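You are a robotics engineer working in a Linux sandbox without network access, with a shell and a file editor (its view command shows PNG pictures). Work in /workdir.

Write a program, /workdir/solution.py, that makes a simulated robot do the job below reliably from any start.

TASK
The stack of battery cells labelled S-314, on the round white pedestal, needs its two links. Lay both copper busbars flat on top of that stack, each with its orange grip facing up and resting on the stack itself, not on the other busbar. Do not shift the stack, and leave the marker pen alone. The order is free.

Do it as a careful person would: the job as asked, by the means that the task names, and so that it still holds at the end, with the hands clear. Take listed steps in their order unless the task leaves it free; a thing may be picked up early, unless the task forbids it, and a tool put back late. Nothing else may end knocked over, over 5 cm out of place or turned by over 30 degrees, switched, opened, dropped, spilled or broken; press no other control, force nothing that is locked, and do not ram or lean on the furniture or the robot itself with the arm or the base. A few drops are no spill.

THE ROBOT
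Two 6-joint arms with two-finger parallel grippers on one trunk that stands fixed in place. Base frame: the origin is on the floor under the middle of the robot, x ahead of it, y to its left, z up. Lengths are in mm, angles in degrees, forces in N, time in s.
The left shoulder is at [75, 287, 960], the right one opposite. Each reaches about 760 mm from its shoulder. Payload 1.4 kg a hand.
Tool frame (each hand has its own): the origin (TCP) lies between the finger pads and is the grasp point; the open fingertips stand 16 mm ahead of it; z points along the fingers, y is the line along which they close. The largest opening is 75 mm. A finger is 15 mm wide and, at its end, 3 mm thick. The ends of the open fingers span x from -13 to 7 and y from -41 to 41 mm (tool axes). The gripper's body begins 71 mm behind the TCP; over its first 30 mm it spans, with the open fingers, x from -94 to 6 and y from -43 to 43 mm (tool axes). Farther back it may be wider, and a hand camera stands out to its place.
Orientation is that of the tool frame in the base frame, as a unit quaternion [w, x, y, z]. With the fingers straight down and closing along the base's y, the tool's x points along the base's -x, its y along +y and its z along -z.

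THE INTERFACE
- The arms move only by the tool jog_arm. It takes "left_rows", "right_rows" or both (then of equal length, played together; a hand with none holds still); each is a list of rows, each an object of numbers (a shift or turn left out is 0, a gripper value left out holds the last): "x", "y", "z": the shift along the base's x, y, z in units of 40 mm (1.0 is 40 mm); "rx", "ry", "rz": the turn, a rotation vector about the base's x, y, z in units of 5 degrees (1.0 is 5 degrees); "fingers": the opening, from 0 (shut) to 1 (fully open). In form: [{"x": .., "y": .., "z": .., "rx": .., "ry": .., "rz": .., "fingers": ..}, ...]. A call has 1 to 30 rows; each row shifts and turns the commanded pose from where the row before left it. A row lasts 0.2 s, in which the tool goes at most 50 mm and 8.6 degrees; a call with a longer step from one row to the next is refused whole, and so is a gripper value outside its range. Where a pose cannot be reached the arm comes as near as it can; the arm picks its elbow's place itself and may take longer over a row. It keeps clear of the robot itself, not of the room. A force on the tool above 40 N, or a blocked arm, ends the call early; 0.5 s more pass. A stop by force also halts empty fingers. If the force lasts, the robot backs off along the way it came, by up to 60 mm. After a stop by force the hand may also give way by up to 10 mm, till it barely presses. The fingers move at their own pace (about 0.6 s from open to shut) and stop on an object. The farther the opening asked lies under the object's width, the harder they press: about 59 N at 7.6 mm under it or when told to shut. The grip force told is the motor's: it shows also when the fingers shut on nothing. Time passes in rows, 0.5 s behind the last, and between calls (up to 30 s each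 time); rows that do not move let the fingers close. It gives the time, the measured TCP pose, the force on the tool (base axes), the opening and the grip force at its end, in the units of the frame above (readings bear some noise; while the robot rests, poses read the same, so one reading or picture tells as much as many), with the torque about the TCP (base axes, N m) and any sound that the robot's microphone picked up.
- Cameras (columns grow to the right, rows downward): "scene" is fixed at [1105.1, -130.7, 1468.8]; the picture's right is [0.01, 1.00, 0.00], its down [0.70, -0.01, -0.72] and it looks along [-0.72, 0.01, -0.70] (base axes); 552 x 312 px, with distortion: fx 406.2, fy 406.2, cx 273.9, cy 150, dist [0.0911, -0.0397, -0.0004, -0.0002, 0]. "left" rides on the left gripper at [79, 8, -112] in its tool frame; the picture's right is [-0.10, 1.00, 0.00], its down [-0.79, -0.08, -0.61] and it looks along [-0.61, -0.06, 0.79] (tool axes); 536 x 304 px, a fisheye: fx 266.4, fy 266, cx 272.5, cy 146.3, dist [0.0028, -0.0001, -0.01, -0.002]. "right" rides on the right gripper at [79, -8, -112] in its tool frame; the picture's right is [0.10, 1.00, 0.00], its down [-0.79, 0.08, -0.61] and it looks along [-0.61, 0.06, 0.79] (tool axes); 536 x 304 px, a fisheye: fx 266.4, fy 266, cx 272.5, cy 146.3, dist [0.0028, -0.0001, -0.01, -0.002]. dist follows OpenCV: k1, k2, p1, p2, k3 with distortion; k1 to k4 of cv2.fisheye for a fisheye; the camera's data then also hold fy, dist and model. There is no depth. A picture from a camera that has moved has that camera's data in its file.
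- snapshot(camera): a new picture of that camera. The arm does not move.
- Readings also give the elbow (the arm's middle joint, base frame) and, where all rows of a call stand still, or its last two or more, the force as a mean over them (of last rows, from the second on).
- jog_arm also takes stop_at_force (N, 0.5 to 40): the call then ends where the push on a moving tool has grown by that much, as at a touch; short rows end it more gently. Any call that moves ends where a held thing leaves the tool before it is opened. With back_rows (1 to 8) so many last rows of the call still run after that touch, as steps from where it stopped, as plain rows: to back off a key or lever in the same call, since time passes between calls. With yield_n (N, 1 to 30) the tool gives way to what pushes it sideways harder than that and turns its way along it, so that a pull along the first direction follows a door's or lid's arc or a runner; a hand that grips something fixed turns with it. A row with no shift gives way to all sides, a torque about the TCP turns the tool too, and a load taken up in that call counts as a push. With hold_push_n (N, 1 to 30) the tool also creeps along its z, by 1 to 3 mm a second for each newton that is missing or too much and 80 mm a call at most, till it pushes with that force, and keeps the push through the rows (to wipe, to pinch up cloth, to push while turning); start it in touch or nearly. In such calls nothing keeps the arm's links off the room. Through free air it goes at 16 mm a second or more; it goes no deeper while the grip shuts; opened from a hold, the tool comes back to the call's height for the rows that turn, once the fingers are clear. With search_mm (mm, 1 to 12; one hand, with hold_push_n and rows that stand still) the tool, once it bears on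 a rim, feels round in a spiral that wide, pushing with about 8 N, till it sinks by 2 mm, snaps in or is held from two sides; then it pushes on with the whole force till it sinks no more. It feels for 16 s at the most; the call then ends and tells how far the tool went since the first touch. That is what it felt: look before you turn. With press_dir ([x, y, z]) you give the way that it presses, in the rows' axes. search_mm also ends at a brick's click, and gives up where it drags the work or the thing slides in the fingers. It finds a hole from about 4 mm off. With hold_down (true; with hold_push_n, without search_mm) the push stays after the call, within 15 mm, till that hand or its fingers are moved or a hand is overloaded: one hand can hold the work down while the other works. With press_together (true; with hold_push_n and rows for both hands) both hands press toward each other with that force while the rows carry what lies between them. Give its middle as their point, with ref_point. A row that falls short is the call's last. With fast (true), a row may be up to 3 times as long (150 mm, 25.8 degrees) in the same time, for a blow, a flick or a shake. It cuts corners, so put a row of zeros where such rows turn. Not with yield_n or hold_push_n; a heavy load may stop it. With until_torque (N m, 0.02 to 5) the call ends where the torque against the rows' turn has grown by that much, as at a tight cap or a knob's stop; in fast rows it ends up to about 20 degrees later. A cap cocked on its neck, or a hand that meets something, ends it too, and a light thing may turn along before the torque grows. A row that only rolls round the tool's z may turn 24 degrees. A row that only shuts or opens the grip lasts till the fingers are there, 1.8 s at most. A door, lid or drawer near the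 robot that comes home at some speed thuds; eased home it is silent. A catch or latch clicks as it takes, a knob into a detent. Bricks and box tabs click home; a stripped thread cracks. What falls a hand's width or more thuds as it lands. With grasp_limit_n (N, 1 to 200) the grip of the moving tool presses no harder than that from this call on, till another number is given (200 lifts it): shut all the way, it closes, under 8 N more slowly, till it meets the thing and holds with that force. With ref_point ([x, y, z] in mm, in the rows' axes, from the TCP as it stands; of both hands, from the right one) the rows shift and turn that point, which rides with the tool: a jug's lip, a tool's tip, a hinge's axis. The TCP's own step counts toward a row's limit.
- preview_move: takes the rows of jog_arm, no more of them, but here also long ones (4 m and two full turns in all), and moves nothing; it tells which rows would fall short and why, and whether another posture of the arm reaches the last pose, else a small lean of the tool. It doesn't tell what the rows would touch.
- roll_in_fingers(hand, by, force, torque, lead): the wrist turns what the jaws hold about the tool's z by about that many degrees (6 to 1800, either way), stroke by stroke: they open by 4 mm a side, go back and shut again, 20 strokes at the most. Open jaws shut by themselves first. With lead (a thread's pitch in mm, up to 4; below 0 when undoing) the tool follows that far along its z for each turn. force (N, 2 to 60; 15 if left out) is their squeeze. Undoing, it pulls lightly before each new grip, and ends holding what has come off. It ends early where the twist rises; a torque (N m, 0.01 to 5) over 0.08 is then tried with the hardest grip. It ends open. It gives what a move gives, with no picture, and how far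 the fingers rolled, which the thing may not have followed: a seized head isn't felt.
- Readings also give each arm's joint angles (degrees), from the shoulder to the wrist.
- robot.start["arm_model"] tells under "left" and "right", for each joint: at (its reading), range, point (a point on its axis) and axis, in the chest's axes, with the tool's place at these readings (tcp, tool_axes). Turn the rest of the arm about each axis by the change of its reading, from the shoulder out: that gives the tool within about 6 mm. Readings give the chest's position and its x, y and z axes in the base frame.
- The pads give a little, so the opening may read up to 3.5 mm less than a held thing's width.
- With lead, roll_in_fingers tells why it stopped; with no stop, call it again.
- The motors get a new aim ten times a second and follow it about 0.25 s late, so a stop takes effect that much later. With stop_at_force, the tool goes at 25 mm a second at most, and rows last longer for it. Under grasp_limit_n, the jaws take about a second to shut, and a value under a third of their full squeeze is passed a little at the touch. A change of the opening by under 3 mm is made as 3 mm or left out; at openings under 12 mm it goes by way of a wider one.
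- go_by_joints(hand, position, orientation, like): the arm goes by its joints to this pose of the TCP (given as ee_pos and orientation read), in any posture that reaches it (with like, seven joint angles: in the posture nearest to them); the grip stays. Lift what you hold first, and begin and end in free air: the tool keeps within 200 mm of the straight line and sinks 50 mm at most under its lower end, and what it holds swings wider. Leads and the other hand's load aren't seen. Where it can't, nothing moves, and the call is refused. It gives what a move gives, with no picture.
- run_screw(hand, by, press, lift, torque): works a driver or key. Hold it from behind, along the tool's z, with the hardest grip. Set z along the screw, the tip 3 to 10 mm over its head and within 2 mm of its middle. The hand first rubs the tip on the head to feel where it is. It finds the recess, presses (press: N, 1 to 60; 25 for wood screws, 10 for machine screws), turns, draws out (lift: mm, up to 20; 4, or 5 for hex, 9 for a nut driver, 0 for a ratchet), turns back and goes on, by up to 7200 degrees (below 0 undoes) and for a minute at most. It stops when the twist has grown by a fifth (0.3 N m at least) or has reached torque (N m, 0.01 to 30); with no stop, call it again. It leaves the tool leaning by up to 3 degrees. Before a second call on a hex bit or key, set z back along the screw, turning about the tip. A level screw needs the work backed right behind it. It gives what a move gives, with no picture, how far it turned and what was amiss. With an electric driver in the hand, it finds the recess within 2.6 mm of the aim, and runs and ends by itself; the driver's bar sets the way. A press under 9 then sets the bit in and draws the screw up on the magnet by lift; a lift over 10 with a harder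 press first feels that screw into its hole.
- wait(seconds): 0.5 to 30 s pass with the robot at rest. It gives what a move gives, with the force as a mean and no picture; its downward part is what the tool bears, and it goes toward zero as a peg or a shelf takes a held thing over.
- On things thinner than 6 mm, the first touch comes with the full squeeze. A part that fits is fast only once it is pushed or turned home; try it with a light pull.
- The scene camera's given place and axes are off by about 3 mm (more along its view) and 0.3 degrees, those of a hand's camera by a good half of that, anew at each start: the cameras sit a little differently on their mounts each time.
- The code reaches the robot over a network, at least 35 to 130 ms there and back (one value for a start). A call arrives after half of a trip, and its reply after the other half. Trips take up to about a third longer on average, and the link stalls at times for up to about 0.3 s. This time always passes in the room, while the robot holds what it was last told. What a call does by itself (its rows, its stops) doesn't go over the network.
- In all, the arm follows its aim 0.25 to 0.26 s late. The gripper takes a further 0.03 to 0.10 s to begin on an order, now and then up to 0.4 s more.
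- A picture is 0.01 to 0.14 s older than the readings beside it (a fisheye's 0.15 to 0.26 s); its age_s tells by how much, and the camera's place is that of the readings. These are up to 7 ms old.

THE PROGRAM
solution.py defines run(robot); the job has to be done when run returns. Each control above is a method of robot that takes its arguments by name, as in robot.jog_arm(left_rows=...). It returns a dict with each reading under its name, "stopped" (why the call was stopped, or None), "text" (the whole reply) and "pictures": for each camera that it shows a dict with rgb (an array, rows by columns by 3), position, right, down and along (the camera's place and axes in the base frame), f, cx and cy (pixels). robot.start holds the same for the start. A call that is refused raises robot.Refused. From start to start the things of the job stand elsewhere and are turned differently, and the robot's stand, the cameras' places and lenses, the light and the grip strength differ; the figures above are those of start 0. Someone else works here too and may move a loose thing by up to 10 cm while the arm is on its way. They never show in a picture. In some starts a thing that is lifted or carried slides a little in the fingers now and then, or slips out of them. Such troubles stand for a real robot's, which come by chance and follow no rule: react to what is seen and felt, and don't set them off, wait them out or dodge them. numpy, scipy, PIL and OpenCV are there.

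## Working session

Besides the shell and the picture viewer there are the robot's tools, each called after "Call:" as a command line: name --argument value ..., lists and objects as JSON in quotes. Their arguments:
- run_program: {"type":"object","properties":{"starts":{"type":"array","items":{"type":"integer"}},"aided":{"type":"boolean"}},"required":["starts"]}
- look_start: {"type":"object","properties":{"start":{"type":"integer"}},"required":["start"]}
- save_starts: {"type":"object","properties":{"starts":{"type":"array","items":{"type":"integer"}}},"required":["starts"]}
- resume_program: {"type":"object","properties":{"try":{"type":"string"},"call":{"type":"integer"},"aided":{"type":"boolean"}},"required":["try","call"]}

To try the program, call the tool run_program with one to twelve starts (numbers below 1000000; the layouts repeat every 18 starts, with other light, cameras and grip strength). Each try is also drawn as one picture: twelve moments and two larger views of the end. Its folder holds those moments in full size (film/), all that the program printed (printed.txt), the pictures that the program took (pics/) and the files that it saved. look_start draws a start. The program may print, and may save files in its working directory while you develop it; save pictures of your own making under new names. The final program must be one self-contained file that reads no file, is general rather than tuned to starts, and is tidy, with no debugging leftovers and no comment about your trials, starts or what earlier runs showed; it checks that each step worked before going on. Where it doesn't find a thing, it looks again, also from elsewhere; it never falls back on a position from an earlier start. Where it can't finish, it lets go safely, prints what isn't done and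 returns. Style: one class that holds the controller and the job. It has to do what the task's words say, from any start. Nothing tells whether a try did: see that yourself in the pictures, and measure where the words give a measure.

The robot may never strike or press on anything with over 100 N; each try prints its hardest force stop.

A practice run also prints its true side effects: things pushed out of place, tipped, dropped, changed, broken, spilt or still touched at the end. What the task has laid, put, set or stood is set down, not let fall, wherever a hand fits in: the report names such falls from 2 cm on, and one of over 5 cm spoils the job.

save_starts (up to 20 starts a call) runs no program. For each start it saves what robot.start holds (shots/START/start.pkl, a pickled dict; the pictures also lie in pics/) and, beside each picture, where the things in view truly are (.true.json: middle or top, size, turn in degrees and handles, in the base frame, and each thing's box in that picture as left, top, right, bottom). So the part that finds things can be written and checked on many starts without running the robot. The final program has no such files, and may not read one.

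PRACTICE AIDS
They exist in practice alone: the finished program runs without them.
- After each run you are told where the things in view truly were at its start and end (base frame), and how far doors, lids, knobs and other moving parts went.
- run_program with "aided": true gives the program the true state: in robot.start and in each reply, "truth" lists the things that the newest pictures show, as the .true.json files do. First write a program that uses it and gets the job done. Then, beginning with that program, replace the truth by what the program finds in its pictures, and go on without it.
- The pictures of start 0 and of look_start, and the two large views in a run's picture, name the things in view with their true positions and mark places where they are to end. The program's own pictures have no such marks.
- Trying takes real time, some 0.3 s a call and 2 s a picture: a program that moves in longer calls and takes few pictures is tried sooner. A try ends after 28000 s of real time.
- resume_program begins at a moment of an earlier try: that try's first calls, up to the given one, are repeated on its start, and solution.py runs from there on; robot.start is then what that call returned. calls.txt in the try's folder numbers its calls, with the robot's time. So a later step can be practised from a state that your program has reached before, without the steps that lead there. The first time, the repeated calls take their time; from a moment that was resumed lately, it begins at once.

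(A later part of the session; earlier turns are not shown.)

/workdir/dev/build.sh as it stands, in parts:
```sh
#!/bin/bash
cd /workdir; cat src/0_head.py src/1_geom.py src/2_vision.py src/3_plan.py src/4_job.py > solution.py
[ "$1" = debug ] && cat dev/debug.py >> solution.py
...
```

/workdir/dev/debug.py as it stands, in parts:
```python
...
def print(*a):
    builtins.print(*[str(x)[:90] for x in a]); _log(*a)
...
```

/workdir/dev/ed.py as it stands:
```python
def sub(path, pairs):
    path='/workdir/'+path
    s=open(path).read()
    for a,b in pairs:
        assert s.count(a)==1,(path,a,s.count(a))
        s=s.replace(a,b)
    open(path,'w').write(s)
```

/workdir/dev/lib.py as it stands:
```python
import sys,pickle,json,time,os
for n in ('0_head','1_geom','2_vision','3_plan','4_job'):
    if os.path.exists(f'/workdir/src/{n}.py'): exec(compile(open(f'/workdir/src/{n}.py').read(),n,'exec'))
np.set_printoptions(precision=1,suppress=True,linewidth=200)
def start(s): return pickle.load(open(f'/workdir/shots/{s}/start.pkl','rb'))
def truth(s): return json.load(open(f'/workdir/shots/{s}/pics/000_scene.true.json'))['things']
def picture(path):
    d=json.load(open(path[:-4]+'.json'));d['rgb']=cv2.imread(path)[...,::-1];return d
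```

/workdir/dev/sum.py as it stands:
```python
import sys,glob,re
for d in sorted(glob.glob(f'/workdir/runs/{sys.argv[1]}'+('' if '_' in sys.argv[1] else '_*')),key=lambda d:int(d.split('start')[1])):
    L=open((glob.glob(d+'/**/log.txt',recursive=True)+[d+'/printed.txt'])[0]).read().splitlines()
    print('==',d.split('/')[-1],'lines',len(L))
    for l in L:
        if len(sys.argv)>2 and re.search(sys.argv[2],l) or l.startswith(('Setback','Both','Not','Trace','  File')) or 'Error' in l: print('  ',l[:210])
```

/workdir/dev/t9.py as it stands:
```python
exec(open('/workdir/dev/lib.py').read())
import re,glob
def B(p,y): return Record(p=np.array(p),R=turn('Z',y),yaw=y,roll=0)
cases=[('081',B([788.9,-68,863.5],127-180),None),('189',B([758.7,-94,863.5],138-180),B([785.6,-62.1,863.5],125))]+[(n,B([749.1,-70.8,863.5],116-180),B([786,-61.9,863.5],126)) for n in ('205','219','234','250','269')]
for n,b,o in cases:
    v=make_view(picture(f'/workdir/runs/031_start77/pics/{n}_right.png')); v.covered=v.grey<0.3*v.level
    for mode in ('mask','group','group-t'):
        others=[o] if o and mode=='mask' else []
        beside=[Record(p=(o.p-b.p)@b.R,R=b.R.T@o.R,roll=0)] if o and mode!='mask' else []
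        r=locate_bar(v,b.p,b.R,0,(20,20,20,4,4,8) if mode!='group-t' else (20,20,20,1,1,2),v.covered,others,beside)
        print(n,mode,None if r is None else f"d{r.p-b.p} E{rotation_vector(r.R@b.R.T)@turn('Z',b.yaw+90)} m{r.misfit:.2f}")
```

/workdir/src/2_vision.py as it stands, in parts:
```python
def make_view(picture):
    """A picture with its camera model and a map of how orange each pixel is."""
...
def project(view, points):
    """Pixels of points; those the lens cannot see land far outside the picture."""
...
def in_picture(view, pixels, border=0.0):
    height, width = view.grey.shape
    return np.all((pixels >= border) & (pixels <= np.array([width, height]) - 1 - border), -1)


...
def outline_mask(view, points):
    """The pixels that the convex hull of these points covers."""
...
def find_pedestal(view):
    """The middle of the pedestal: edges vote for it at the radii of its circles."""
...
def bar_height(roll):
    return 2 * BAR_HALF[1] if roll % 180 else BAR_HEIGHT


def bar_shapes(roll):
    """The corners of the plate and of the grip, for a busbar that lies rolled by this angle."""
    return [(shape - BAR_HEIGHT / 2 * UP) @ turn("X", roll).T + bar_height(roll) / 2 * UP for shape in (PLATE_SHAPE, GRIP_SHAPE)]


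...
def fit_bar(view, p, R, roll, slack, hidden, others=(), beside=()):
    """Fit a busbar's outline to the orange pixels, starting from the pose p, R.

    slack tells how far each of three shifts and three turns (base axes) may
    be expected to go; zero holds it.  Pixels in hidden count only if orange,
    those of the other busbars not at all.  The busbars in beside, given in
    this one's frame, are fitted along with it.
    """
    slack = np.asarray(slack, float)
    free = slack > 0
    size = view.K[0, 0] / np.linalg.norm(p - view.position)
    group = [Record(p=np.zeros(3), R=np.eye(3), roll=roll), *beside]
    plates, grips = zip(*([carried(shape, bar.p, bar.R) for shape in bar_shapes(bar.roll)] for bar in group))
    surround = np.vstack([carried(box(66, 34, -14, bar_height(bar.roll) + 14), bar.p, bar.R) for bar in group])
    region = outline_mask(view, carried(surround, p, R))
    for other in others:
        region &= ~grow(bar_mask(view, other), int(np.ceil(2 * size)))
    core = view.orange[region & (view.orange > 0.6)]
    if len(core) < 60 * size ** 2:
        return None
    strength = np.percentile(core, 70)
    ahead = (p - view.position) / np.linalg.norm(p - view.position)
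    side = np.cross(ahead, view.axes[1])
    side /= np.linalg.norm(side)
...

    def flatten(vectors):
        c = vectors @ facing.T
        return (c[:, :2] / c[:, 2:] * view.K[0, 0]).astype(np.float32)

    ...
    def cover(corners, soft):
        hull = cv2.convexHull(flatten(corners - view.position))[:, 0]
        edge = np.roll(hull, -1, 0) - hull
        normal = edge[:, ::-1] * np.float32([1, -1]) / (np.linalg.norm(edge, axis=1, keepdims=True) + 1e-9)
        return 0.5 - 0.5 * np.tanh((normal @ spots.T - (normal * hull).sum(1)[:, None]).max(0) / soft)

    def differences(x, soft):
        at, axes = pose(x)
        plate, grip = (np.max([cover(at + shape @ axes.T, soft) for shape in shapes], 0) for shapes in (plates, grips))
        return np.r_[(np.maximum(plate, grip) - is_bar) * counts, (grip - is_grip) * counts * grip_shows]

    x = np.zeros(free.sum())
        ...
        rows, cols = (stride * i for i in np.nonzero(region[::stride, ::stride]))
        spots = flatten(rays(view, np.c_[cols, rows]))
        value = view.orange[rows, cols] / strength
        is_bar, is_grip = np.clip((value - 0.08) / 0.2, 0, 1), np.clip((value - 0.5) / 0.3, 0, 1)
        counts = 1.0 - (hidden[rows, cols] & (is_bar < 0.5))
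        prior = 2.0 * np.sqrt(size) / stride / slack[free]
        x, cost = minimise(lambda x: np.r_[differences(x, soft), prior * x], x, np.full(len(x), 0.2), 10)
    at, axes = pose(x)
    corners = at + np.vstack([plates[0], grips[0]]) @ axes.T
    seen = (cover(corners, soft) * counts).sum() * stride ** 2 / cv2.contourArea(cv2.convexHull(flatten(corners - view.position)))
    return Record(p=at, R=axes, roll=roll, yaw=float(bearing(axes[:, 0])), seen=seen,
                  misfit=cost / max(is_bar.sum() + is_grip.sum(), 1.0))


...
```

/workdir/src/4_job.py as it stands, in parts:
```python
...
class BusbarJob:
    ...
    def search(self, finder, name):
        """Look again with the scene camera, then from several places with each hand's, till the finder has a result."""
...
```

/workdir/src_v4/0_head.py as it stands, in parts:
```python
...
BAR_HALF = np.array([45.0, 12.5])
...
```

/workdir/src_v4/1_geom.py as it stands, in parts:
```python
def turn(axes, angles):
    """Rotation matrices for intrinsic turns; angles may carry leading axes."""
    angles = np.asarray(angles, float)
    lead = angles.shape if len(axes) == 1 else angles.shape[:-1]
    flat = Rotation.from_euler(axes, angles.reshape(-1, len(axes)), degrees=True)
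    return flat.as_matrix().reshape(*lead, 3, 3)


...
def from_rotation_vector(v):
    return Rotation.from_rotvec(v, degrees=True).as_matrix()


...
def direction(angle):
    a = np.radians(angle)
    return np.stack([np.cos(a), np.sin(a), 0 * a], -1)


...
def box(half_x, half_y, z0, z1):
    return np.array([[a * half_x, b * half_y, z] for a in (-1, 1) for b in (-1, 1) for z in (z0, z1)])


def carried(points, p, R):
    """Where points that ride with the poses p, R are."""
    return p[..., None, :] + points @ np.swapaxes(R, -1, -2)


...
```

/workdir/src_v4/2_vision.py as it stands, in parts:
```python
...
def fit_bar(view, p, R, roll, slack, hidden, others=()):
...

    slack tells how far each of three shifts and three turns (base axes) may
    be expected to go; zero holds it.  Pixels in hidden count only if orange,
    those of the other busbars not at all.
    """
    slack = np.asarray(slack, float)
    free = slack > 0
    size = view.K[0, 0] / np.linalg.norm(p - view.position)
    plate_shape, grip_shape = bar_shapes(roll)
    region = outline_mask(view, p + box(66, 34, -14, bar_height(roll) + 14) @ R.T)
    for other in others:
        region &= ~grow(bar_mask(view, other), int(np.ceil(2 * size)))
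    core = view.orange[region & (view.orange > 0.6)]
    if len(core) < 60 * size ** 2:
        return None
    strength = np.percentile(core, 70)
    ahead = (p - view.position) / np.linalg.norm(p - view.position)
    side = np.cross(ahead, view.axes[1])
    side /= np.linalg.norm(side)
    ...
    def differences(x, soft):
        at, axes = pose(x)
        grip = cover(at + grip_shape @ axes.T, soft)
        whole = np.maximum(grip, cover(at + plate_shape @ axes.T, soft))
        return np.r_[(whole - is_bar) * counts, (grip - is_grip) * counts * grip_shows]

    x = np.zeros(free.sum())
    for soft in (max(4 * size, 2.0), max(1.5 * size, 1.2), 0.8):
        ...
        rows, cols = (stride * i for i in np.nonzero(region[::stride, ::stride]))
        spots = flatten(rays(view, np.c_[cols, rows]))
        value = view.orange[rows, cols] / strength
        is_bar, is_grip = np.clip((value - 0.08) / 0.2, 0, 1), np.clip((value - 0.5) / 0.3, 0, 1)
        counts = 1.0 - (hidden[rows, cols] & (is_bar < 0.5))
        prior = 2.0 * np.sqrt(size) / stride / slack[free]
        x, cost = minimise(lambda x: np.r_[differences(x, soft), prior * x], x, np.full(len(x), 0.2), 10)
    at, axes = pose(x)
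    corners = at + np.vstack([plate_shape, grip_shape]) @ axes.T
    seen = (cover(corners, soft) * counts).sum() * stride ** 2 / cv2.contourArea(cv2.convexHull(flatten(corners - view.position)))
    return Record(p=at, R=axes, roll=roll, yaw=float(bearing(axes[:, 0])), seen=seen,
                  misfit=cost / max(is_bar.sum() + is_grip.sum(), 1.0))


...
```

```bash
cd /workdir && python3 dev/sum.py 033_start151 'survey|choose|push|check_hold' | cut -c1-200
```

```text
== 033_start151 lines 134
   6 survey stack [677.9 -63. ] y80 [524.8  71.  770. ] y121 r0 m0.08 s1.08 | [590.9 105.7 770. ] y159 r0 m0.06 s1.16 [530 72 777 y-60 t0] [596 107 777 y158 t0]
   6 choose_grasp left ends=True cost 9 head 391 tilt 45 layer left [530 72 777 y-60 t0] [596 107 777 y158 t0]
   Setback: stopped in row 5 (left hand): the held thing left the tool; the commanded pose is now the measured one.
   31 survey stack [677.9 -63. ] y80 [543.9  80.1 770. ] y116 r0 m0.07 s1.06 | [590.8 105.7 770. ] y159 r0 m0.06 s1.13 [549 81 777 y-64 t0] [596 107 777 y158 t0]
   31 choose_grasp left ends=True cost 21 head 386 tilt 45 layer left [549 81 777 y-64 t0] [596 107 777 y158 t0]
   48 check_hold [ 9.9  0.7 17.8] rot[-3.4 -4.   3.7] w42.9 [546 84 808 y-65 t1] [596 107 777 y158 t0]
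   54 check_hold [ 7.9 -0.1 20.6] rot[-4.2 -3.3  3.1] w42.8 [698 -45 899 y-112 t29] [596 107 777 y158 t0]
   81 survey stack [677.9 -62.9] y80 [695.3 -51.6 863.5] y73 r0 m0.07 s1.15 mg15 way[-15.8 -30.4  12.5] laid=True | [591.  105.7 770. ] y159 r0 m0.06 s1.16 [700 -50 871 y-108 t4] [596 107 777 y158 t0]
   81 choose_grasp left ends=False cost 14 head 339 tilt 45 layer left [700 -50 871 y-108 t4] [596 107 777 y158 t0]
   98 check_hold [10.7 -1.3 13.8] rot[-68.9   4.5 -57.8] w24.2 [700 -50 871 y-108 t4] [590 103 808 y157 t1]
   101 check_hold [11.2 -1.  14.2] rot[-68.8   4.7 -59.5] w24.1 [700 -50 871 y-108 t4] [583 105 814 y-158 t2]
   118 survey stack [677.9 -63. ] y80 [695.3 -51.7 863.5] y73 r0 m0.07 s1.15 mg15 way[-15.8 -30.4  12.4] laid=True | [581.5 101.2 770. ] y20 r0 m0.07 s1.15 [700 -50 871 y-108 t4] [587 102 777 y-159 t0
   118 choose_grasp left ends=True cost 7 head 290 tilt 45 layer left [700 -50 871 y-108 t4] [587 102 777 y-159 t0]
   137 check_hold [14.7 -2.4 19.8] rot[ 0.1 -3.2 -0.7] w42.8 [700 -50 871 y-108 t4] [591 103 810 y-158 t1]
   Setback: stopped in row 14 (left hand): the held thing left the tool; the commanded pose is now the measured one.
   147 survey stack [677.9 -63. ] y80 [695.3 -51.6 863.5] y74 r0 m0.07 s1.15 mg15 way[-15.8 -30.4  12.5] laid=True | [563.7 -30.  770. ] y161 r0 m0.13 s0.51 [700 -50 871 y-108 t4] [570 -31 777 y-29 t1
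   147 choose_grasp left ends=False cost 15 head 341 tilt 45 layer left [700 -50 871 y-108 t4] [570 -31 777 y-29 t180]
   172 check_hold [10.8 -0.3  9.2] rot[-70.3   5.8 -62.5] w24.1 [700 -50 871 y-108 t4] [566 -32 810 y-27 t179]
   177 check_hold [11.8  0.4  7.2] rot[-70.4   6.4 -62.3] w23.9 [700 -50 871 y-108 t4] [563 81 812 y18 t175]
   194 survey stack [677.9 -63. ] y80 [695.3 -51.6 863.5] y73 r0 m0.07 s1.15 mg15 way[-15.8 -30.4  12.4] laid=True | [552.8  77.6 770. ] y17 r0 m0.10 s1.10 
   194 choose_grasp left ends=True cost 7 head 287 tilt 45 layer left 
   Setback: the busbar lies another way up than it seemed from afar.
   207 survey stack [677.9 -62.9] y80 [695.3 -51.6 863.5] y73 r0 m0.06 s1.15 mg15 way[-15.8 -30.4  12.4] laid=True | [552.8  77.6 770. ] y-163 r180 m0.10 s1.10 
   207 choose_grasp right ends=False cost 25 head 17 tilt 45 layer left 
   224 check_hold [-9.4 -0.6 38.2] rot[-61.   -0.4 -61.5] w24.2 [700 -50 871 y-108 t4] [563 82 810 y15 t179]
   231 check_hold [-6.1  1.5 35.9] rot[-71.1   7.3 -59.9] w24.1 [700 -50 871 y-108 t4] [472 94 829 y101 t69]
   235 check_hold [-3.6  2.  32.5] rot[-72.    6.7 -60.1] w24.1 [700 -50 871 y-108 t4] [512 34 835 y109 t78]
   252 survey stack [677.9 -62.9] y80 [695.3 -51.6 863.5] y74 r0 m0.07 s1.15 mg15 way[-15.8 -30.4  12.5] laid=True | [515.2   5.5 770. ] y97 r0 m0.09 s1.05 [700 -50 871 y-108 t4] [520 7 777 y97 t0]
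   252 choose_grasp left ends=True cost 4 head 367 tilt 45 layer left [700 -50 871 y-108 t4] [520 7 777 y97 t0]
   Setback: stopped in row 5 (left hand): the held thing left the tool; the commanded pose is now the measured one.
   275 survey stack [677.9 -63. ] y80 [695.3 -51.7 863.5] y73 r0 m0.07 s1.15 mg15 way[-15.7 -30.4  12.4] laid=True | [517.2  -2.4 770. ] y98 r0 m0.08 s1.05 [700 -50 871 y-108 t4] [522 -1 777 y97 t0]
   275 choose_grasp left ends=True cost 5 head 368 tilt 45 layer left [700 -50 871 y-108 t4] [522 -1 777 y97 t0]
   Setback: stopped in row 5 (left hand): the held thing left the tool; the commanded pose is now the measured one.
   299 survey stack [677.9 -63. ] y80 [695.3 -51.6 863.5] y73 r0 m0.07 s1.15 mg15 way[-15.8 -30.4  12.5] laid=True | [514.2  -4.2 770. ] y98 r0 m0.09 s1.04 [700 -50 871 y-108 t4] [520 -3 777 y97 t0]
   299 choose_grasp left ends=True cost 5 head 368 tilt 45 layer left [700 -50 871 y-108 t4] [520 -3 777 y97 t0]
   316 check_hold [11.  -0.2 17. ] rot[-2.9 -2.5  2.7] w42.8 [700 -50 871 y-108 t4] [517 -3 808 y96 t1]
   Setback: stopped in row 5 (left hand): the held thing left the tool; the commanded pose is now the measured one.
   324 survey stack [677.9 -63. ] y80 [695.3 -51.7 863.5] y73 r0 m0.06 s1.15 mg15 way[-15.8 -30.4  12.4] laid=True | [559.6  19.  770. ] y146 r-90 m0.12 s0.80 [700 -50 871 y-108 t4] [563 22 782 y146 t
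   324 choose_grasp right ends=None cost 14 head 33 tilt 45 layer left [700 -50 871 y-108 t4] [563 22 782 y146 t90]
   340 push [-19.7 -35.    5.    4.9   1.5   5.   20.5  24.8  27. ] [700 -50 871 y-108 t4] [576 61 777 y180 t0]
   346 survey stack [677.9 -62.9] y80 [695.3 -51.6 863.5] y73 r0 m0.07 s1.15 mg15 way[-15.7 -30.4  12.4] laid=True | [570.7  59.5 770. ] y-0 r0 m0.06 s1.11 [700 -50 871 y-108 t4] [576 61 777 y180 t0]
   346 choose_grasp left ends=False cost 16 head -0 tilt 45 layer left [700 -50 871 y-108 t4] [576 61 777 y180 t0]
   Setback: stopped in row 5 (left hand): the held thing left the tool; the commanded pose is now the measured one.
   369 survey stack [677.9 -62.9] y80 [695.3 -51.7 863.5] y73 r0 m0.07 s1.15 mg15 way[-15.7 -30.4  12.4] laid=True | [564.8  60.1 770. ] y-1 r0 m0.06 s1.10 [700 -50 871 y-108 t4] [570 61 777 y179 t0]
   369 choose_grasp left ends=False cost 16 head -1 tilt 45 layer left [700 -50 871 y-108 t4] [570 61 777 y179 t0]
   386 check_hold [ 8.6 -0.8 16.6] rot[-68.6   1.8 -58.9] w24.1 [700 -50 871 y-108 t4] [568 60 809 y178 t1]
   390 check_hold [ 8.6 -0.8 17.3] rot[-68.7   2.  -59.1] w24.1 [700 -50 871 y-108 t4] [545 86 811 y-171 t1]
   406 survey stack [677.9 -63. ] y80 [695.3 -51.6 863.5] y73 r0 m0.07 s1.15 mg15 way[-15.8 -30.4  12.5] laid=True | [542.2  83.9 770. ] y9 r0 m0.06 s1.10 [700 -50 871 y-108 t4] [547 85 777 y-171 t0]
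   406 choose_grasp left ends=True cost 9 head 279 tilt 45 layer left [700 -50 871 y-108 t4] [547 85 777 y-171 t0]
   424 check_hold [ 8.1 -2.  19.1] rot[ 0.1 -0.7 -1.1] w42.8 [700 -50 871 y-108 t4] [546 85 811 y-170 t1]
   430 check_hold [ 8.  -2.  18.6] rot[ 1.7 -2.  -0.3] w42.8 [700 -50 871 y-108 t4] [652 -44 907 y-103 t21]
   459 survey stack [677.7 -62.9] y80 [695.1 -51.6 863.5] y73 r0 m0.06 s1.15 mg15 way[-15.8 -30.4  12.5] laid=True | [650.1 -50.2 863.5] y75 r0 m0.06 s1.09 mg14 way[ -9.2 -36.8   6.3] laid=True [700 -
   Both busbars lie on the stack.
```

```bash
cd /workdir && cut -c1-200 runs/033_start146/log.txt | sed -n 21,34p; awk '($1>=60 && $1<=85)' runs/033_start146/cmd.txt | cut -c1-250; grep -i pen runs/033_start146/pics/000_scene.true.json | head -c 600
```

```text
60 choose_grasp left ends=False cost 40 head 351 tilt 45 layer right [709 3 871 y114 t4] [559 112 777 y170 t0]
65 sight d[ 9.1  0.4 -9.1] E[-1.7  0.4  1.5] miss[-60.5  -0.5  51.2] r0 m0.02 str301 [709 3 871 y114 t4] [559 112 777 y170 t0]
68 sight d[14.6  0.7 -7.7] E[-2.7 -0.6  1.3] miss[-18.8   0.9  20.1] r0 m0.01 str339 [709 3 871 y114 t4] [559 112 777 y170 t0]
Setback: stopped in row 4 (left hand): the force on the tool passed its limit at 40 N (the readings are from after the stop); the commanded pose is now the measured one.
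75 survey stack [694.5 -13.8] y99 [710.    1.1 863.5] y117 r0 m0.07 s1.15 mg16 way[-14.5 -32.1   6.9] laid=True | [561.2 110.6 770. ] y171 r0 m0.07 s1.13 [709 3 871 y114 t4] [559 112 777 y170 t0]
75 choose_grasp left ends=False cost 60 head 351 tilt 45 layer right [709 3 871 y114 t4] [559 112 777 y170 t0]
80 sight d[ 11.3  -0.2 -10.3] E[ 0.4 -0.1  2.1] miss[-61.2   5.1  55.4] r0 m0.02 str301 [709 3 871 y114 t4] [559 112 777 y170 t0]
83 sight d[15.2  1.8 -7.9] E[-2.2 -0.7  1. ] miss[-16.4  -4.2  18.5] r0 m0.01 str343 [709 3 871 y114 t4] [559 112 777 y170 t0]
86 touch_down err [ 6.5 -3.   7.8] str349 [709 3 871 y114 t4] [559 112 777 y170 t0]
86 sight d[15.7  0.7 -6.3] E[-2.2 -0.7  1. ] miss[ 4.3 -1.   6.1] r0 m0.01 str354 [709 3 871 y114 t4] [559 112 777 y170 t0]
89 check_hold [-8.4  1.1 40.3] rot[-68.2  -2.1 -62.3] w24.0 [709 3 871 y114 t4] [558 111 807 y171 t1]
95 check_hold [-8.3  2.1 39.5] rot[-67.1  -1.5 -63.1] w24.0 [709 3 871 y114 t4] [518 -27 804 y105 t3]
95 hover [520. -40. 770.] y288 tilt 47 cost 14 err [ 0.7  1.6 -2.5] [709 3 871 y114 t4] [518 -27 804 y105 t3]
100 touch_down err [ 7.1 -2.   6.5] str423 [709 3 871 y114 t4] [523 -32 778 y104 t2]
60 move/travel/rest/survey right p [ 221.9 -154.  1029.6] lead [-3.6 -3.4 -0.9] q [ 41.9 -15.4 105.8  73.9   0.1  -0.1] qa-q [-0.7  0.7  0.4] bias [-0.3  0.4 -0.9] F [1.6, 1.0, 1.2] [709 3 871 y114 t4] [559 112 777 y170 t0]
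65 move/travel/come_near/approach/take left p [470.8 125.4 829. ] lead [-0.5  2.7 -4.6] q [-26.3  23.7 122.5  -9.9  12.1  12.4] qa-q [ 0.6 -0.1  0.2] bias [ 0.2 -0.2  0.2] F [-1.0, -0.1, 2.1] [709 3 871 y114 t4] [559 112 777 y170 t0]
68 move/approach/take/step/work left p [517.4 121.6 798.1] lead [ 3.2 -3.1 -2.1] q [-23.6  35.6 111.6 -10.7  10.1  12.9] qa-q [ 1.  -1.5  0.8] bias [ 0.1 -0.3  0.4] F [-3.5, 1.3, 0.1] [709 3 871 y114 t4] [559 112 777 y170 t0]
75 move/travel/rest/survey left p [ 218.6  158.4 1030.8] lead [-3.4 -0.6  0.4] q [-41.6 -15.4 105.4  75.5  -0.3  -0.3] qa-q [-0.4  0.2  0.3] bias [ 0.1 -0.6  0.5] F [1.9, -1.0, 1.4] [709 3 871 y114 t4] [559 112 777 y170 t0]
80 move/travel/come_near/approach/take left p [472.1 127.4 831.2] lead [-0.2 -0.2 -5.2] q [-26.1  23.4 122.3  -9.5  12.4  12.6] qa-q [ 0.9 -0.2 -0.1] bias [ 0.1 -0.5  0.2] F [-1.5, -0.2, 3.1] [709 3 871 y114 t4] [559 112 777 y170 t0]
83 move/approach/take/step/work left p [519.4 116.6 796.4] lead [ 4.4 -1.4 -1.3] q [-25.   36.6 110.5 -10.7  13.2  12.9] qa-q [ 1.  -1.5  0.7] bias [ 0.2 -0.6  0.3] F [-1.5, -0.4, -0.4] [709 3 871 y114 t4] [559 112 777 y170 t0]
84 move/touch_down/approach/take left p [537.2 118.3 783.7] lead [ 2.1  0.2 -4.9] q [-22.7  40.5 108.1 -13.8   8.7  11.9] qa-q [ 1.  -0.5 -0.5] bias [ 0.2 -0.7  0.5] F [-5.4, 1.7, 2.9] [709 3 871 y114 t4] [559 112 777 y170 t0]
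85 move/lift/touch_down/approach left p [539.6 117.  783.6] lead [ 1.2  1.  -6.7] q [-22.7  40.9 107.3 -13.6   8.8  11.9] qa-q [ 1.2 -0.2 -0.8] bias [ 0.2 -0.7  0.5] F [-5.4, 0.9, 3.7] [709 3 871 y114 t4] [559 112 777 y170 t0]grep: runs/033_start146/pics/000_scene.true.json: No such file or directory
```

View /workdir/m0.png

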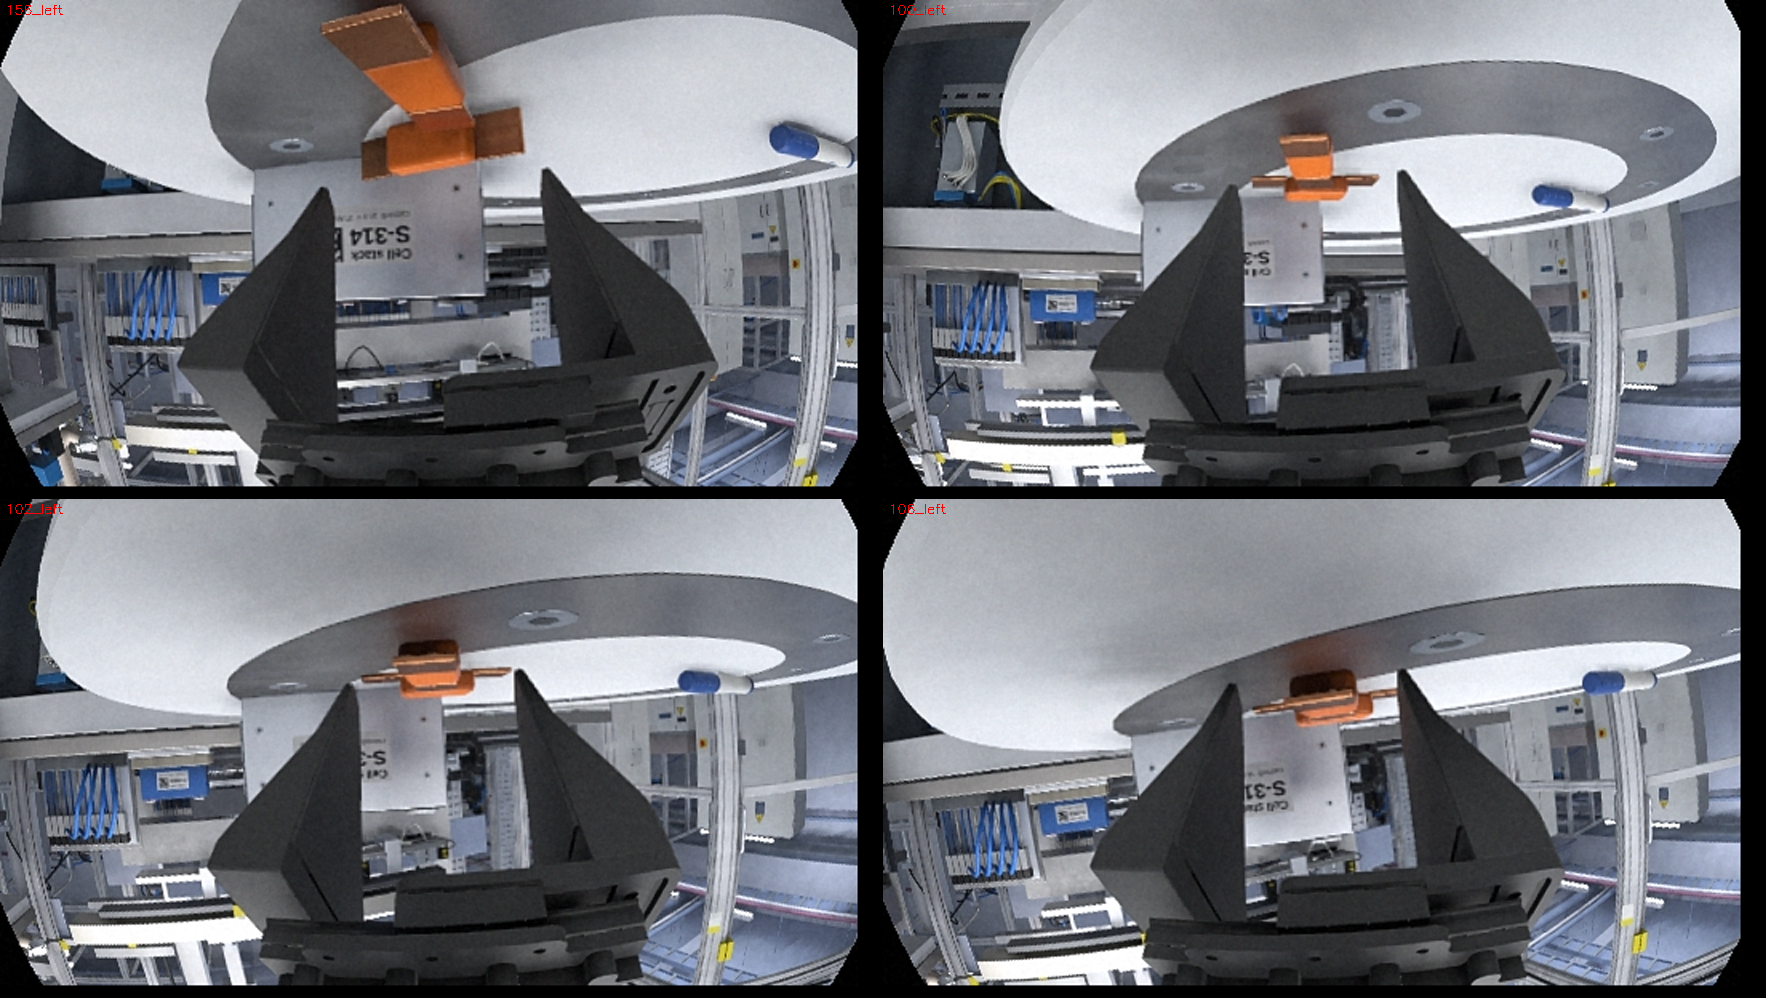

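```bash
cd /workdir && cat > dev/t10.py <<'EOF'
exec(open('/workdir/dev/lib.py').read())
import subprocess,re,glob
# camera error from the pedestal's rings + the bar's place, against the bar-only fit
def ring_fit(v,ped,bar_seen_p,bar_true_p):
    g=cv2.GaussianBlur(np.log(v.grey+10),(0,0),1.5)
    a=np.arange(0,360,1.0); e=direction(a)
    def score(rv):
        T=from_rotation_vector(rv); s=0
        for r,sg in ((187,1),(265,-1)):
            P=np.stack([ped+(r-d)*e for d in (0,)],0)
            W=bar_seen_p+(P-bar_true_p)@T.T
            px=project(v,W[0]); px2=project(v,bar_seen_p+(ped+(r+2)*e-bar_true_p)@T.T)
            n=px2-px; n/=np.linalg.norm(n,axis=1,keepdims=True)+1e-9
            ok=in_picture(v,px,6)
            f=lambda q: cv2.remap(g,q[None].astype(np.float32),None,cv2.INTER_LINEAR)[0]
            d=(f(px-2*n)-f(px+2*n))*sg
            s+=np.clip(d,-.3,.3)[ok].sum()
        return s
    best=max(((score(np.array([x,y,z])),x,y,z) for x in np.arange(-8,8.1,1) for y in np.arange(-8,8.1,1) for z in (-3,0,3)))
    from scipy.optimize import minimize
    r=minimize(lambda x:-score(x),np.array(best[1:],float),method='Nelder-Mead',options=dict(xatol=.05,initial_simplex=np.array(best[1:],float)+np.r_[np.zeros((1,3)),np.eye(3)*.7]))
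    return r.x,-r.fun
for d in sorted(glob.glob('/workdir/runs/'+sys.argv[1]+'*')):
    L=open(d+'/log.txt').read().splitlines()
    calls=[float(l.split()[1]) for l in open(d+'/calls.txt') if re.match(r'\d+ [\d.]+ s snapshot',l)]
    pics=[p for p in sorted(glob.glob(d+'/pics/*.png')) if not os.path.basename(p).startswith('000')]
    ped=find_pedestal(make_view(picture(pics[0])))
    k=0
    for l in L[:60]:
        if ' survey ' in l: bars=[np.array(x.split(),float) for x in re.findall(r'\[([-\d. ]+)\] y-?\d+ r',l)]; k=0
        if 'choose_grasp' in l: hand=l.split()[2]; ends=l.split()[3]; head=float(re.search(r'head (-?\d+)',l).group(1))
        m=re.match(r'(\d+) sight d\[(.*?)\] E\[(.*?)\]',l)
        if m:
            k+=1
            if k>2: continue
            t=int(m.group(1)); dd=np.array(m.group(2).split(),float)
            c=[p for p,tt in zip(pics,calls) if hand in os.path.basename(p) and t-1.2<tt<t+1.2]
            if not c: continue
            v=make_view(picture(c[0])); b=min(bars,key=lambda b:np.linalg.norm(b-v.position-150*direction(head)))
            if b[2]>800: continue
            rv,s=ring_fit(v,ped,b+dd,b)
            print(d[-8:],t,hand,ends,'bar E',m.group(3),'| ring E',rv@turn('Z',head),f'{s:.0f}')
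EOF
timeout 550 python3 dev/t10.py 033_start14
```

```text
start144 14 right ends=True bar E -5.1  3.1  2.2 | ring E [-4.9 -2.3  4. ] 120
start144 17 right ends=True bar E -5.4  3.   2.1 | ring E [-4.2 -2.   2.5] 87
start144 62 left ends=True bar E  0.7  2.4 -1.2 | ring E [ 0.1 -1.5  0.6] 96
start144 64 left ends=True bar E  0.6  2.6 -1.7 | ring E [ 0.1 -1.5  0.5] 81
start144 96 right ends=True bar E -2.6  1.6  3.2 | ring E [-2.7 -2.5  1.4] 89
start144 98 right ends=True bar E -2.7  2.2  2.9 | ring E [-2.6 -2.7  1.2] 87
start145 14 right ends=False bar E  0.4 -1.4 -1.1 | ring E [ 0.8  0.1 -2.3] 84
start145 17 right ends=False bar E -1.6 -2.  -2.6 | ring E [-0.1  0.5  3. ] 52
start145 48 right ends=True bar E 0.2 3.3 0.3 | ring E [0.  0.1 0.2] 105
start145 50 right ends=True bar E -0.2  3.8 -1.  | ring E [-0.1  0.2 -0.1] 88
start145 95 left ends=False bar E  0.2 -5.3  1.5 | ring E [-2.6 -3.9  4.4] 87
start145 97 left ends=False bar E -1.9 -6.1  0.2 | ring E [-2.1 -4.2 -3.4] 69
start145 129 right ends=True bar E 1.9 5.3 0.  | ring E [ 1.7  0.7 -0.4] 90
start145 131 right ends=True bar E  1.6  6.  -0.2 | ring E [1.1 0.8 0.1] 82
start145 152 right ends=True bar E  2.2  4.2 -0.8 | ring E [1.8 0.6 0.4] 90
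start145 154 right ends=True bar E  2.1  4.  -0.3 | ring E [1.5 0.6 0.3] 84
start145 177 left ends=True bar E -4.   2.8  0.6 | ring E [-4.2 -2.7  3.8] 88
start145 179 left ends=True bar E -4.   3.2  0.2 | ring E [-4.  -3.   3.6] 90
start146 12 right ends=True bar E  1.3  6.  -1.  | ring E [ 1.7  1.4 -1.7] 108
start146 14 right ends=True bar E  1.2  6.4 -0.9 | ring E [ 1.6  1.4 -1.8] 98
start146 65 left ends=False bar E -1.7  0.4  1.5 | ring E [-3.5  0.7 -0.5] 94
start146 68 left ends=False bar E -2.7 -0.6  1.3 | ring E [-3.7  0.6 -2.2] 72
start146 80 left ends=False bar E  0.4 -0.1  2.1 | ring E [-3.5  0.7 -1. ] 93
start146 83 left ends=False bar E -2.2 -0.7  1.  | ring E [-3.7  0.5 -2.1] 67
start146 114 right ends=True bar E  0.6  4.9 -0.7 | ring E [ 1.   1.5 -1.9] 106
start146 117 right ends=True bar E  0.5  5.2 -0.8 | ring E [ 2.   0.5 -2.9] 67
start147 12 right ends=True bar E 1.  3.4 0.7 | ring E [ 0.9 -0.9  3.4] 93
start147 14 right ends=True bar E 1.1 3.6 0.9 | ring E [ 0.9 -1.   3.7] 81
start147 52 left ends=True bar E -3.3  3.   2.5 | ring E [-1.8 -1.8  2.4] 92
start147 54 left ends=True bar E -2.7  3.4  3.9 | ring E [-1.7 -1.9  1.7] 81
start147 87 right ends=True bar E 1.6 4.7 0.5 | ring E [1.6 0.7 3.3] 88
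start147 89 right ends=True bar E 1.9 4.7 1.  | ring E [1.6 0.4 3.4] 77
start147 110 right ends=True bar E 1.6 4.4 0.2 | ring E [1.6 0.5 3.7] 87
start147 112 right ends=True bar E 1.9 4.5 0.7 | ring E [1.6 0.3 3.7] 77
start148 13 right ends=True bar E 1.2 4.5 0.8 | ring E [ 2.1  0.3 -2.4] 86
start148 15 right ends=True bar E 1.7 4.3 2.  | ring E [1.2 0.1 1.6] 88
start148 54 right ends=False bar E  0.2 -2.8  1.7 | ring E [ 1.4 -1.   2.6] 119
start148 56 right ends=False bar E -0.9 -3.3  1.  | ring E [ 1.5 -0.7  3.2] 90
start148 90 right ends=True bar E 1.3 2.7 0.4 | ring E [ 0.9 -1.4 -1.1] 119
start148 92 right ends=True bar E  1.   2.7 -0.1 | ring E [ 1.7 -1.4 -0.5] 87
start149 13 left ends=True bar E -2.6  5.6  0.7 | ring E [-2.3  3.7 -2.4] 82
start149 16 left ends=True bar E -2.9  6.3  0.3 | ring E [-2.4  3.7 -2.2] 61
start149 49 right ends=True bar E -2.7  4.1  1.3 | ring E [-3.1  0.4  3.6] 76
start149 51 right ends=True bar E -3.   4.8  0.5 | ring E [-2.9  0.6  3.4] 64
start149 110 right ends=False bar E -1.   0.2  1.2 | ring E [-2.2  1.3 10.2] 102
start149 112 right ends=False bar E -1.2  0.3  1.7 | ring E [-2.   1.6 12.3] 58
start149 144 right ends=True bar E 0.2 5.  2.5 | ring E [0.6 1.2 2. ] 92
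start149 146 right ends=True bar E -0.1  6.   2.4 | ring E [0.3 1.  0.9] 77
```

```bash
cd /workdir && cat > /tmp/e.py <<'EOF'
exec(open('/workdir/dev/ed.py').read())
sub('src/2_vision.py',[
('''    those of the other busbars not at all.  The busbars in beside, given in
    this one's frame, are fitted along with it.
''','''    those of the other busbars not at all.  The busbars in beside are given in
    this one's frame and move with it; they excuse the orange that they cover.
'''),
('''    group = [Record(p=np.zeros(3), R=np.eye(3), roll=roll), *beside]
    plates, grips = zip(*([carried(shape, bar.p, bar.R) for shape in bar_shapes(bar.roll)] for bar in group))
    surround = np.vstack([carried(box(66, 34, -14, bar_height(bar.roll) + 14), bar.p, bar.R) for bar in group])
    region = outline_mask(view, carried(surround, p, R))
''','''    plate_shape, grip_shape = bar_shapes(roll)
    region = outline_mask(view, p + box(66, 34, -14, bar_height(roll) + 14) @ R.T)
'''),
('''    def flatten(vectors):
''','''    neighbours = [carried(box(*BAR_HALF + 2, -2, bar_height(bar.roll) + 2), bar.p, bar.R) for bar in beside]
    neighbours = [shape for shape in neighbours if np.all((carried(shape, p, R) - view.position) @ ahead > 40)]

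    def flatten(vectors):
'''),
('''        plate, grip = (np.max([cover(at + shape @ axes.T, soft) for shape in shapes], 0) for shapes in (plates, grips))
        return np.r_[(np.maximum(plate, grip) - is_bar) * counts, (grip - is_grip) * counts * grip_shows]
''','''        grip = cover(at + grip_shape @ axes.T, soft)
        whole = np.maximum(grip, cover(at + plate_shape @ axes.T, soft))
        weight = counts * np.prod([1 - is_bar * cover(at + shape @ axes.T, soft) for shape in neighbours], 0)
        return np.r_[(whole - is_bar) * weight, (grip - is_grip) * weight * grip_shows]
'''),
('''np.vstack([plates[0], grips[0]])''','''np.vstack([plate_shape, grip_shape])'''),
])
EOF
cp src/2_vision.py /tmp/2_group.py; python3 /tmp/e.py; python3 dev/t9.py | grep -v mask
cat > dev/mksights.py <<'EOF'
exec(open('/workdir/dev/t10.py').read().split('for d in sorted')[0])
out=[]
for d in sorted(glob.glob('/workdir/runs/0[23]*_start*')):
    if int(d.split('/')[-1][:3])<29 or not os.path.exists(d+'/log.txt'): continue
    L=open(d+'/log.txt').read().splitlines()
    calls=[float(l.split()[1]) for l in open(d+'/calls.txt') if re.match(r'\d+ [\d.]+ s snapshot',l)]
    pics=[p for p in sorted(glob.glob(d+'/pics/*.png')) if not os.path.basename(p).startswith('000')]
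    if len(pics)!=len(calls): continue
    k=0;used=set()
    for l in L:
        if ' survey ' in l: bars=[(np.array(x.split(),float).tolist(),float(y),int(r)) for x,y,r in re.findall(r'\[([-\d. ]+)\] y(-?\d+) r(-?\d+)',l)]; k=0
        if 'choose_grasp' in l: hand=l.split()[2]; ends=l.split()[3][5:]; head=float(re.search(r'head (-?\d+)',l).group(1))
        m=re.match(r'(\d+) sight d\[(.*?)\] E\[(.*?)\] miss\[(.*?)\] r(-?\d+) m([\d.]+)',l)
        if m:
            k+=1;t=int(m.group(1))
            c=[p for p,tt in zip(pics,calls) if hand in os.path.basename(p) and t-1.2<tt<t+1.2 and p not in used]
            if not c: continue
            used.add(c[0])
            tr=[[int(x) for x in b] for b in re.findall(r'\[(-?\d+) (-?\d+) (-?\d+) y(-?\d+) t(\d+)\]',l)]
            out.append(dict(pic=c[0],scene=pics[0],t=t,k=k,hand=hand,ends=ends,head=head,bars=bars,d=list(map(float,m.group(2).split())),E=list(map(float,m.group(3).split())),roll=int(m.group(5)),m=float(m.group(6)),truth=tr))
json.dump(out,open('/workdir/dev/sights.json','w'));print(len(out),sum(o['ends']!='True' for o in out))
EOF
python3 dev/mksights.py
```

```text
081 group d[ -1.5   9.1 -14.5] E[-1.9  4.3 -1.9] m0.05
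081 group-t d[  1.6  10.7 -15.6] E[-1.   1.1  0.6] m0.07
189 group d[-10.   16.   -8.3] E[-1.6  4.8 -3. ] m0.03
189 group-t d[-9.  17.2 -8.1] E[-0.8  0.6 -0.1] m0.04
205 group d[-11.4  11.3  -7.8] E[-2.   5.5 -1.7] m0.02
205 group-t d[-9.4 12.4 -8.3] E[-1.2  1.8 -0.3] m0.03
219 group d[-11.5  11.4  -7.4] E[-1.9  5.4 -1.9] m0.02
219 group-t d[-9.4 12.4 -7.9] E[-1.1  1.9 -0.3] m0.03
234 group d[-9.  12.2 -7.8] E[-1.9  5.7 -1.8] m0.03
234 group-t d[-6.7 13.4 -8.3] E[-1.1  1.9 -0.3] m0.04
250 group d[-8.4 12.7 -7.7] E[-1.8  5.6 -1.8] m0.02
250 group-t d[-6.1 13.9 -8.2] E[-1.   1.9 -0.3] m0.04
269 group d[-8.8 12.9 -7.3] E[-2.1  5.6 -2.2] m0.03
269 group-t d[-6.4 14.1 -7.8] E[-1.1  1.8 -0.3] m0.04
701 197
```

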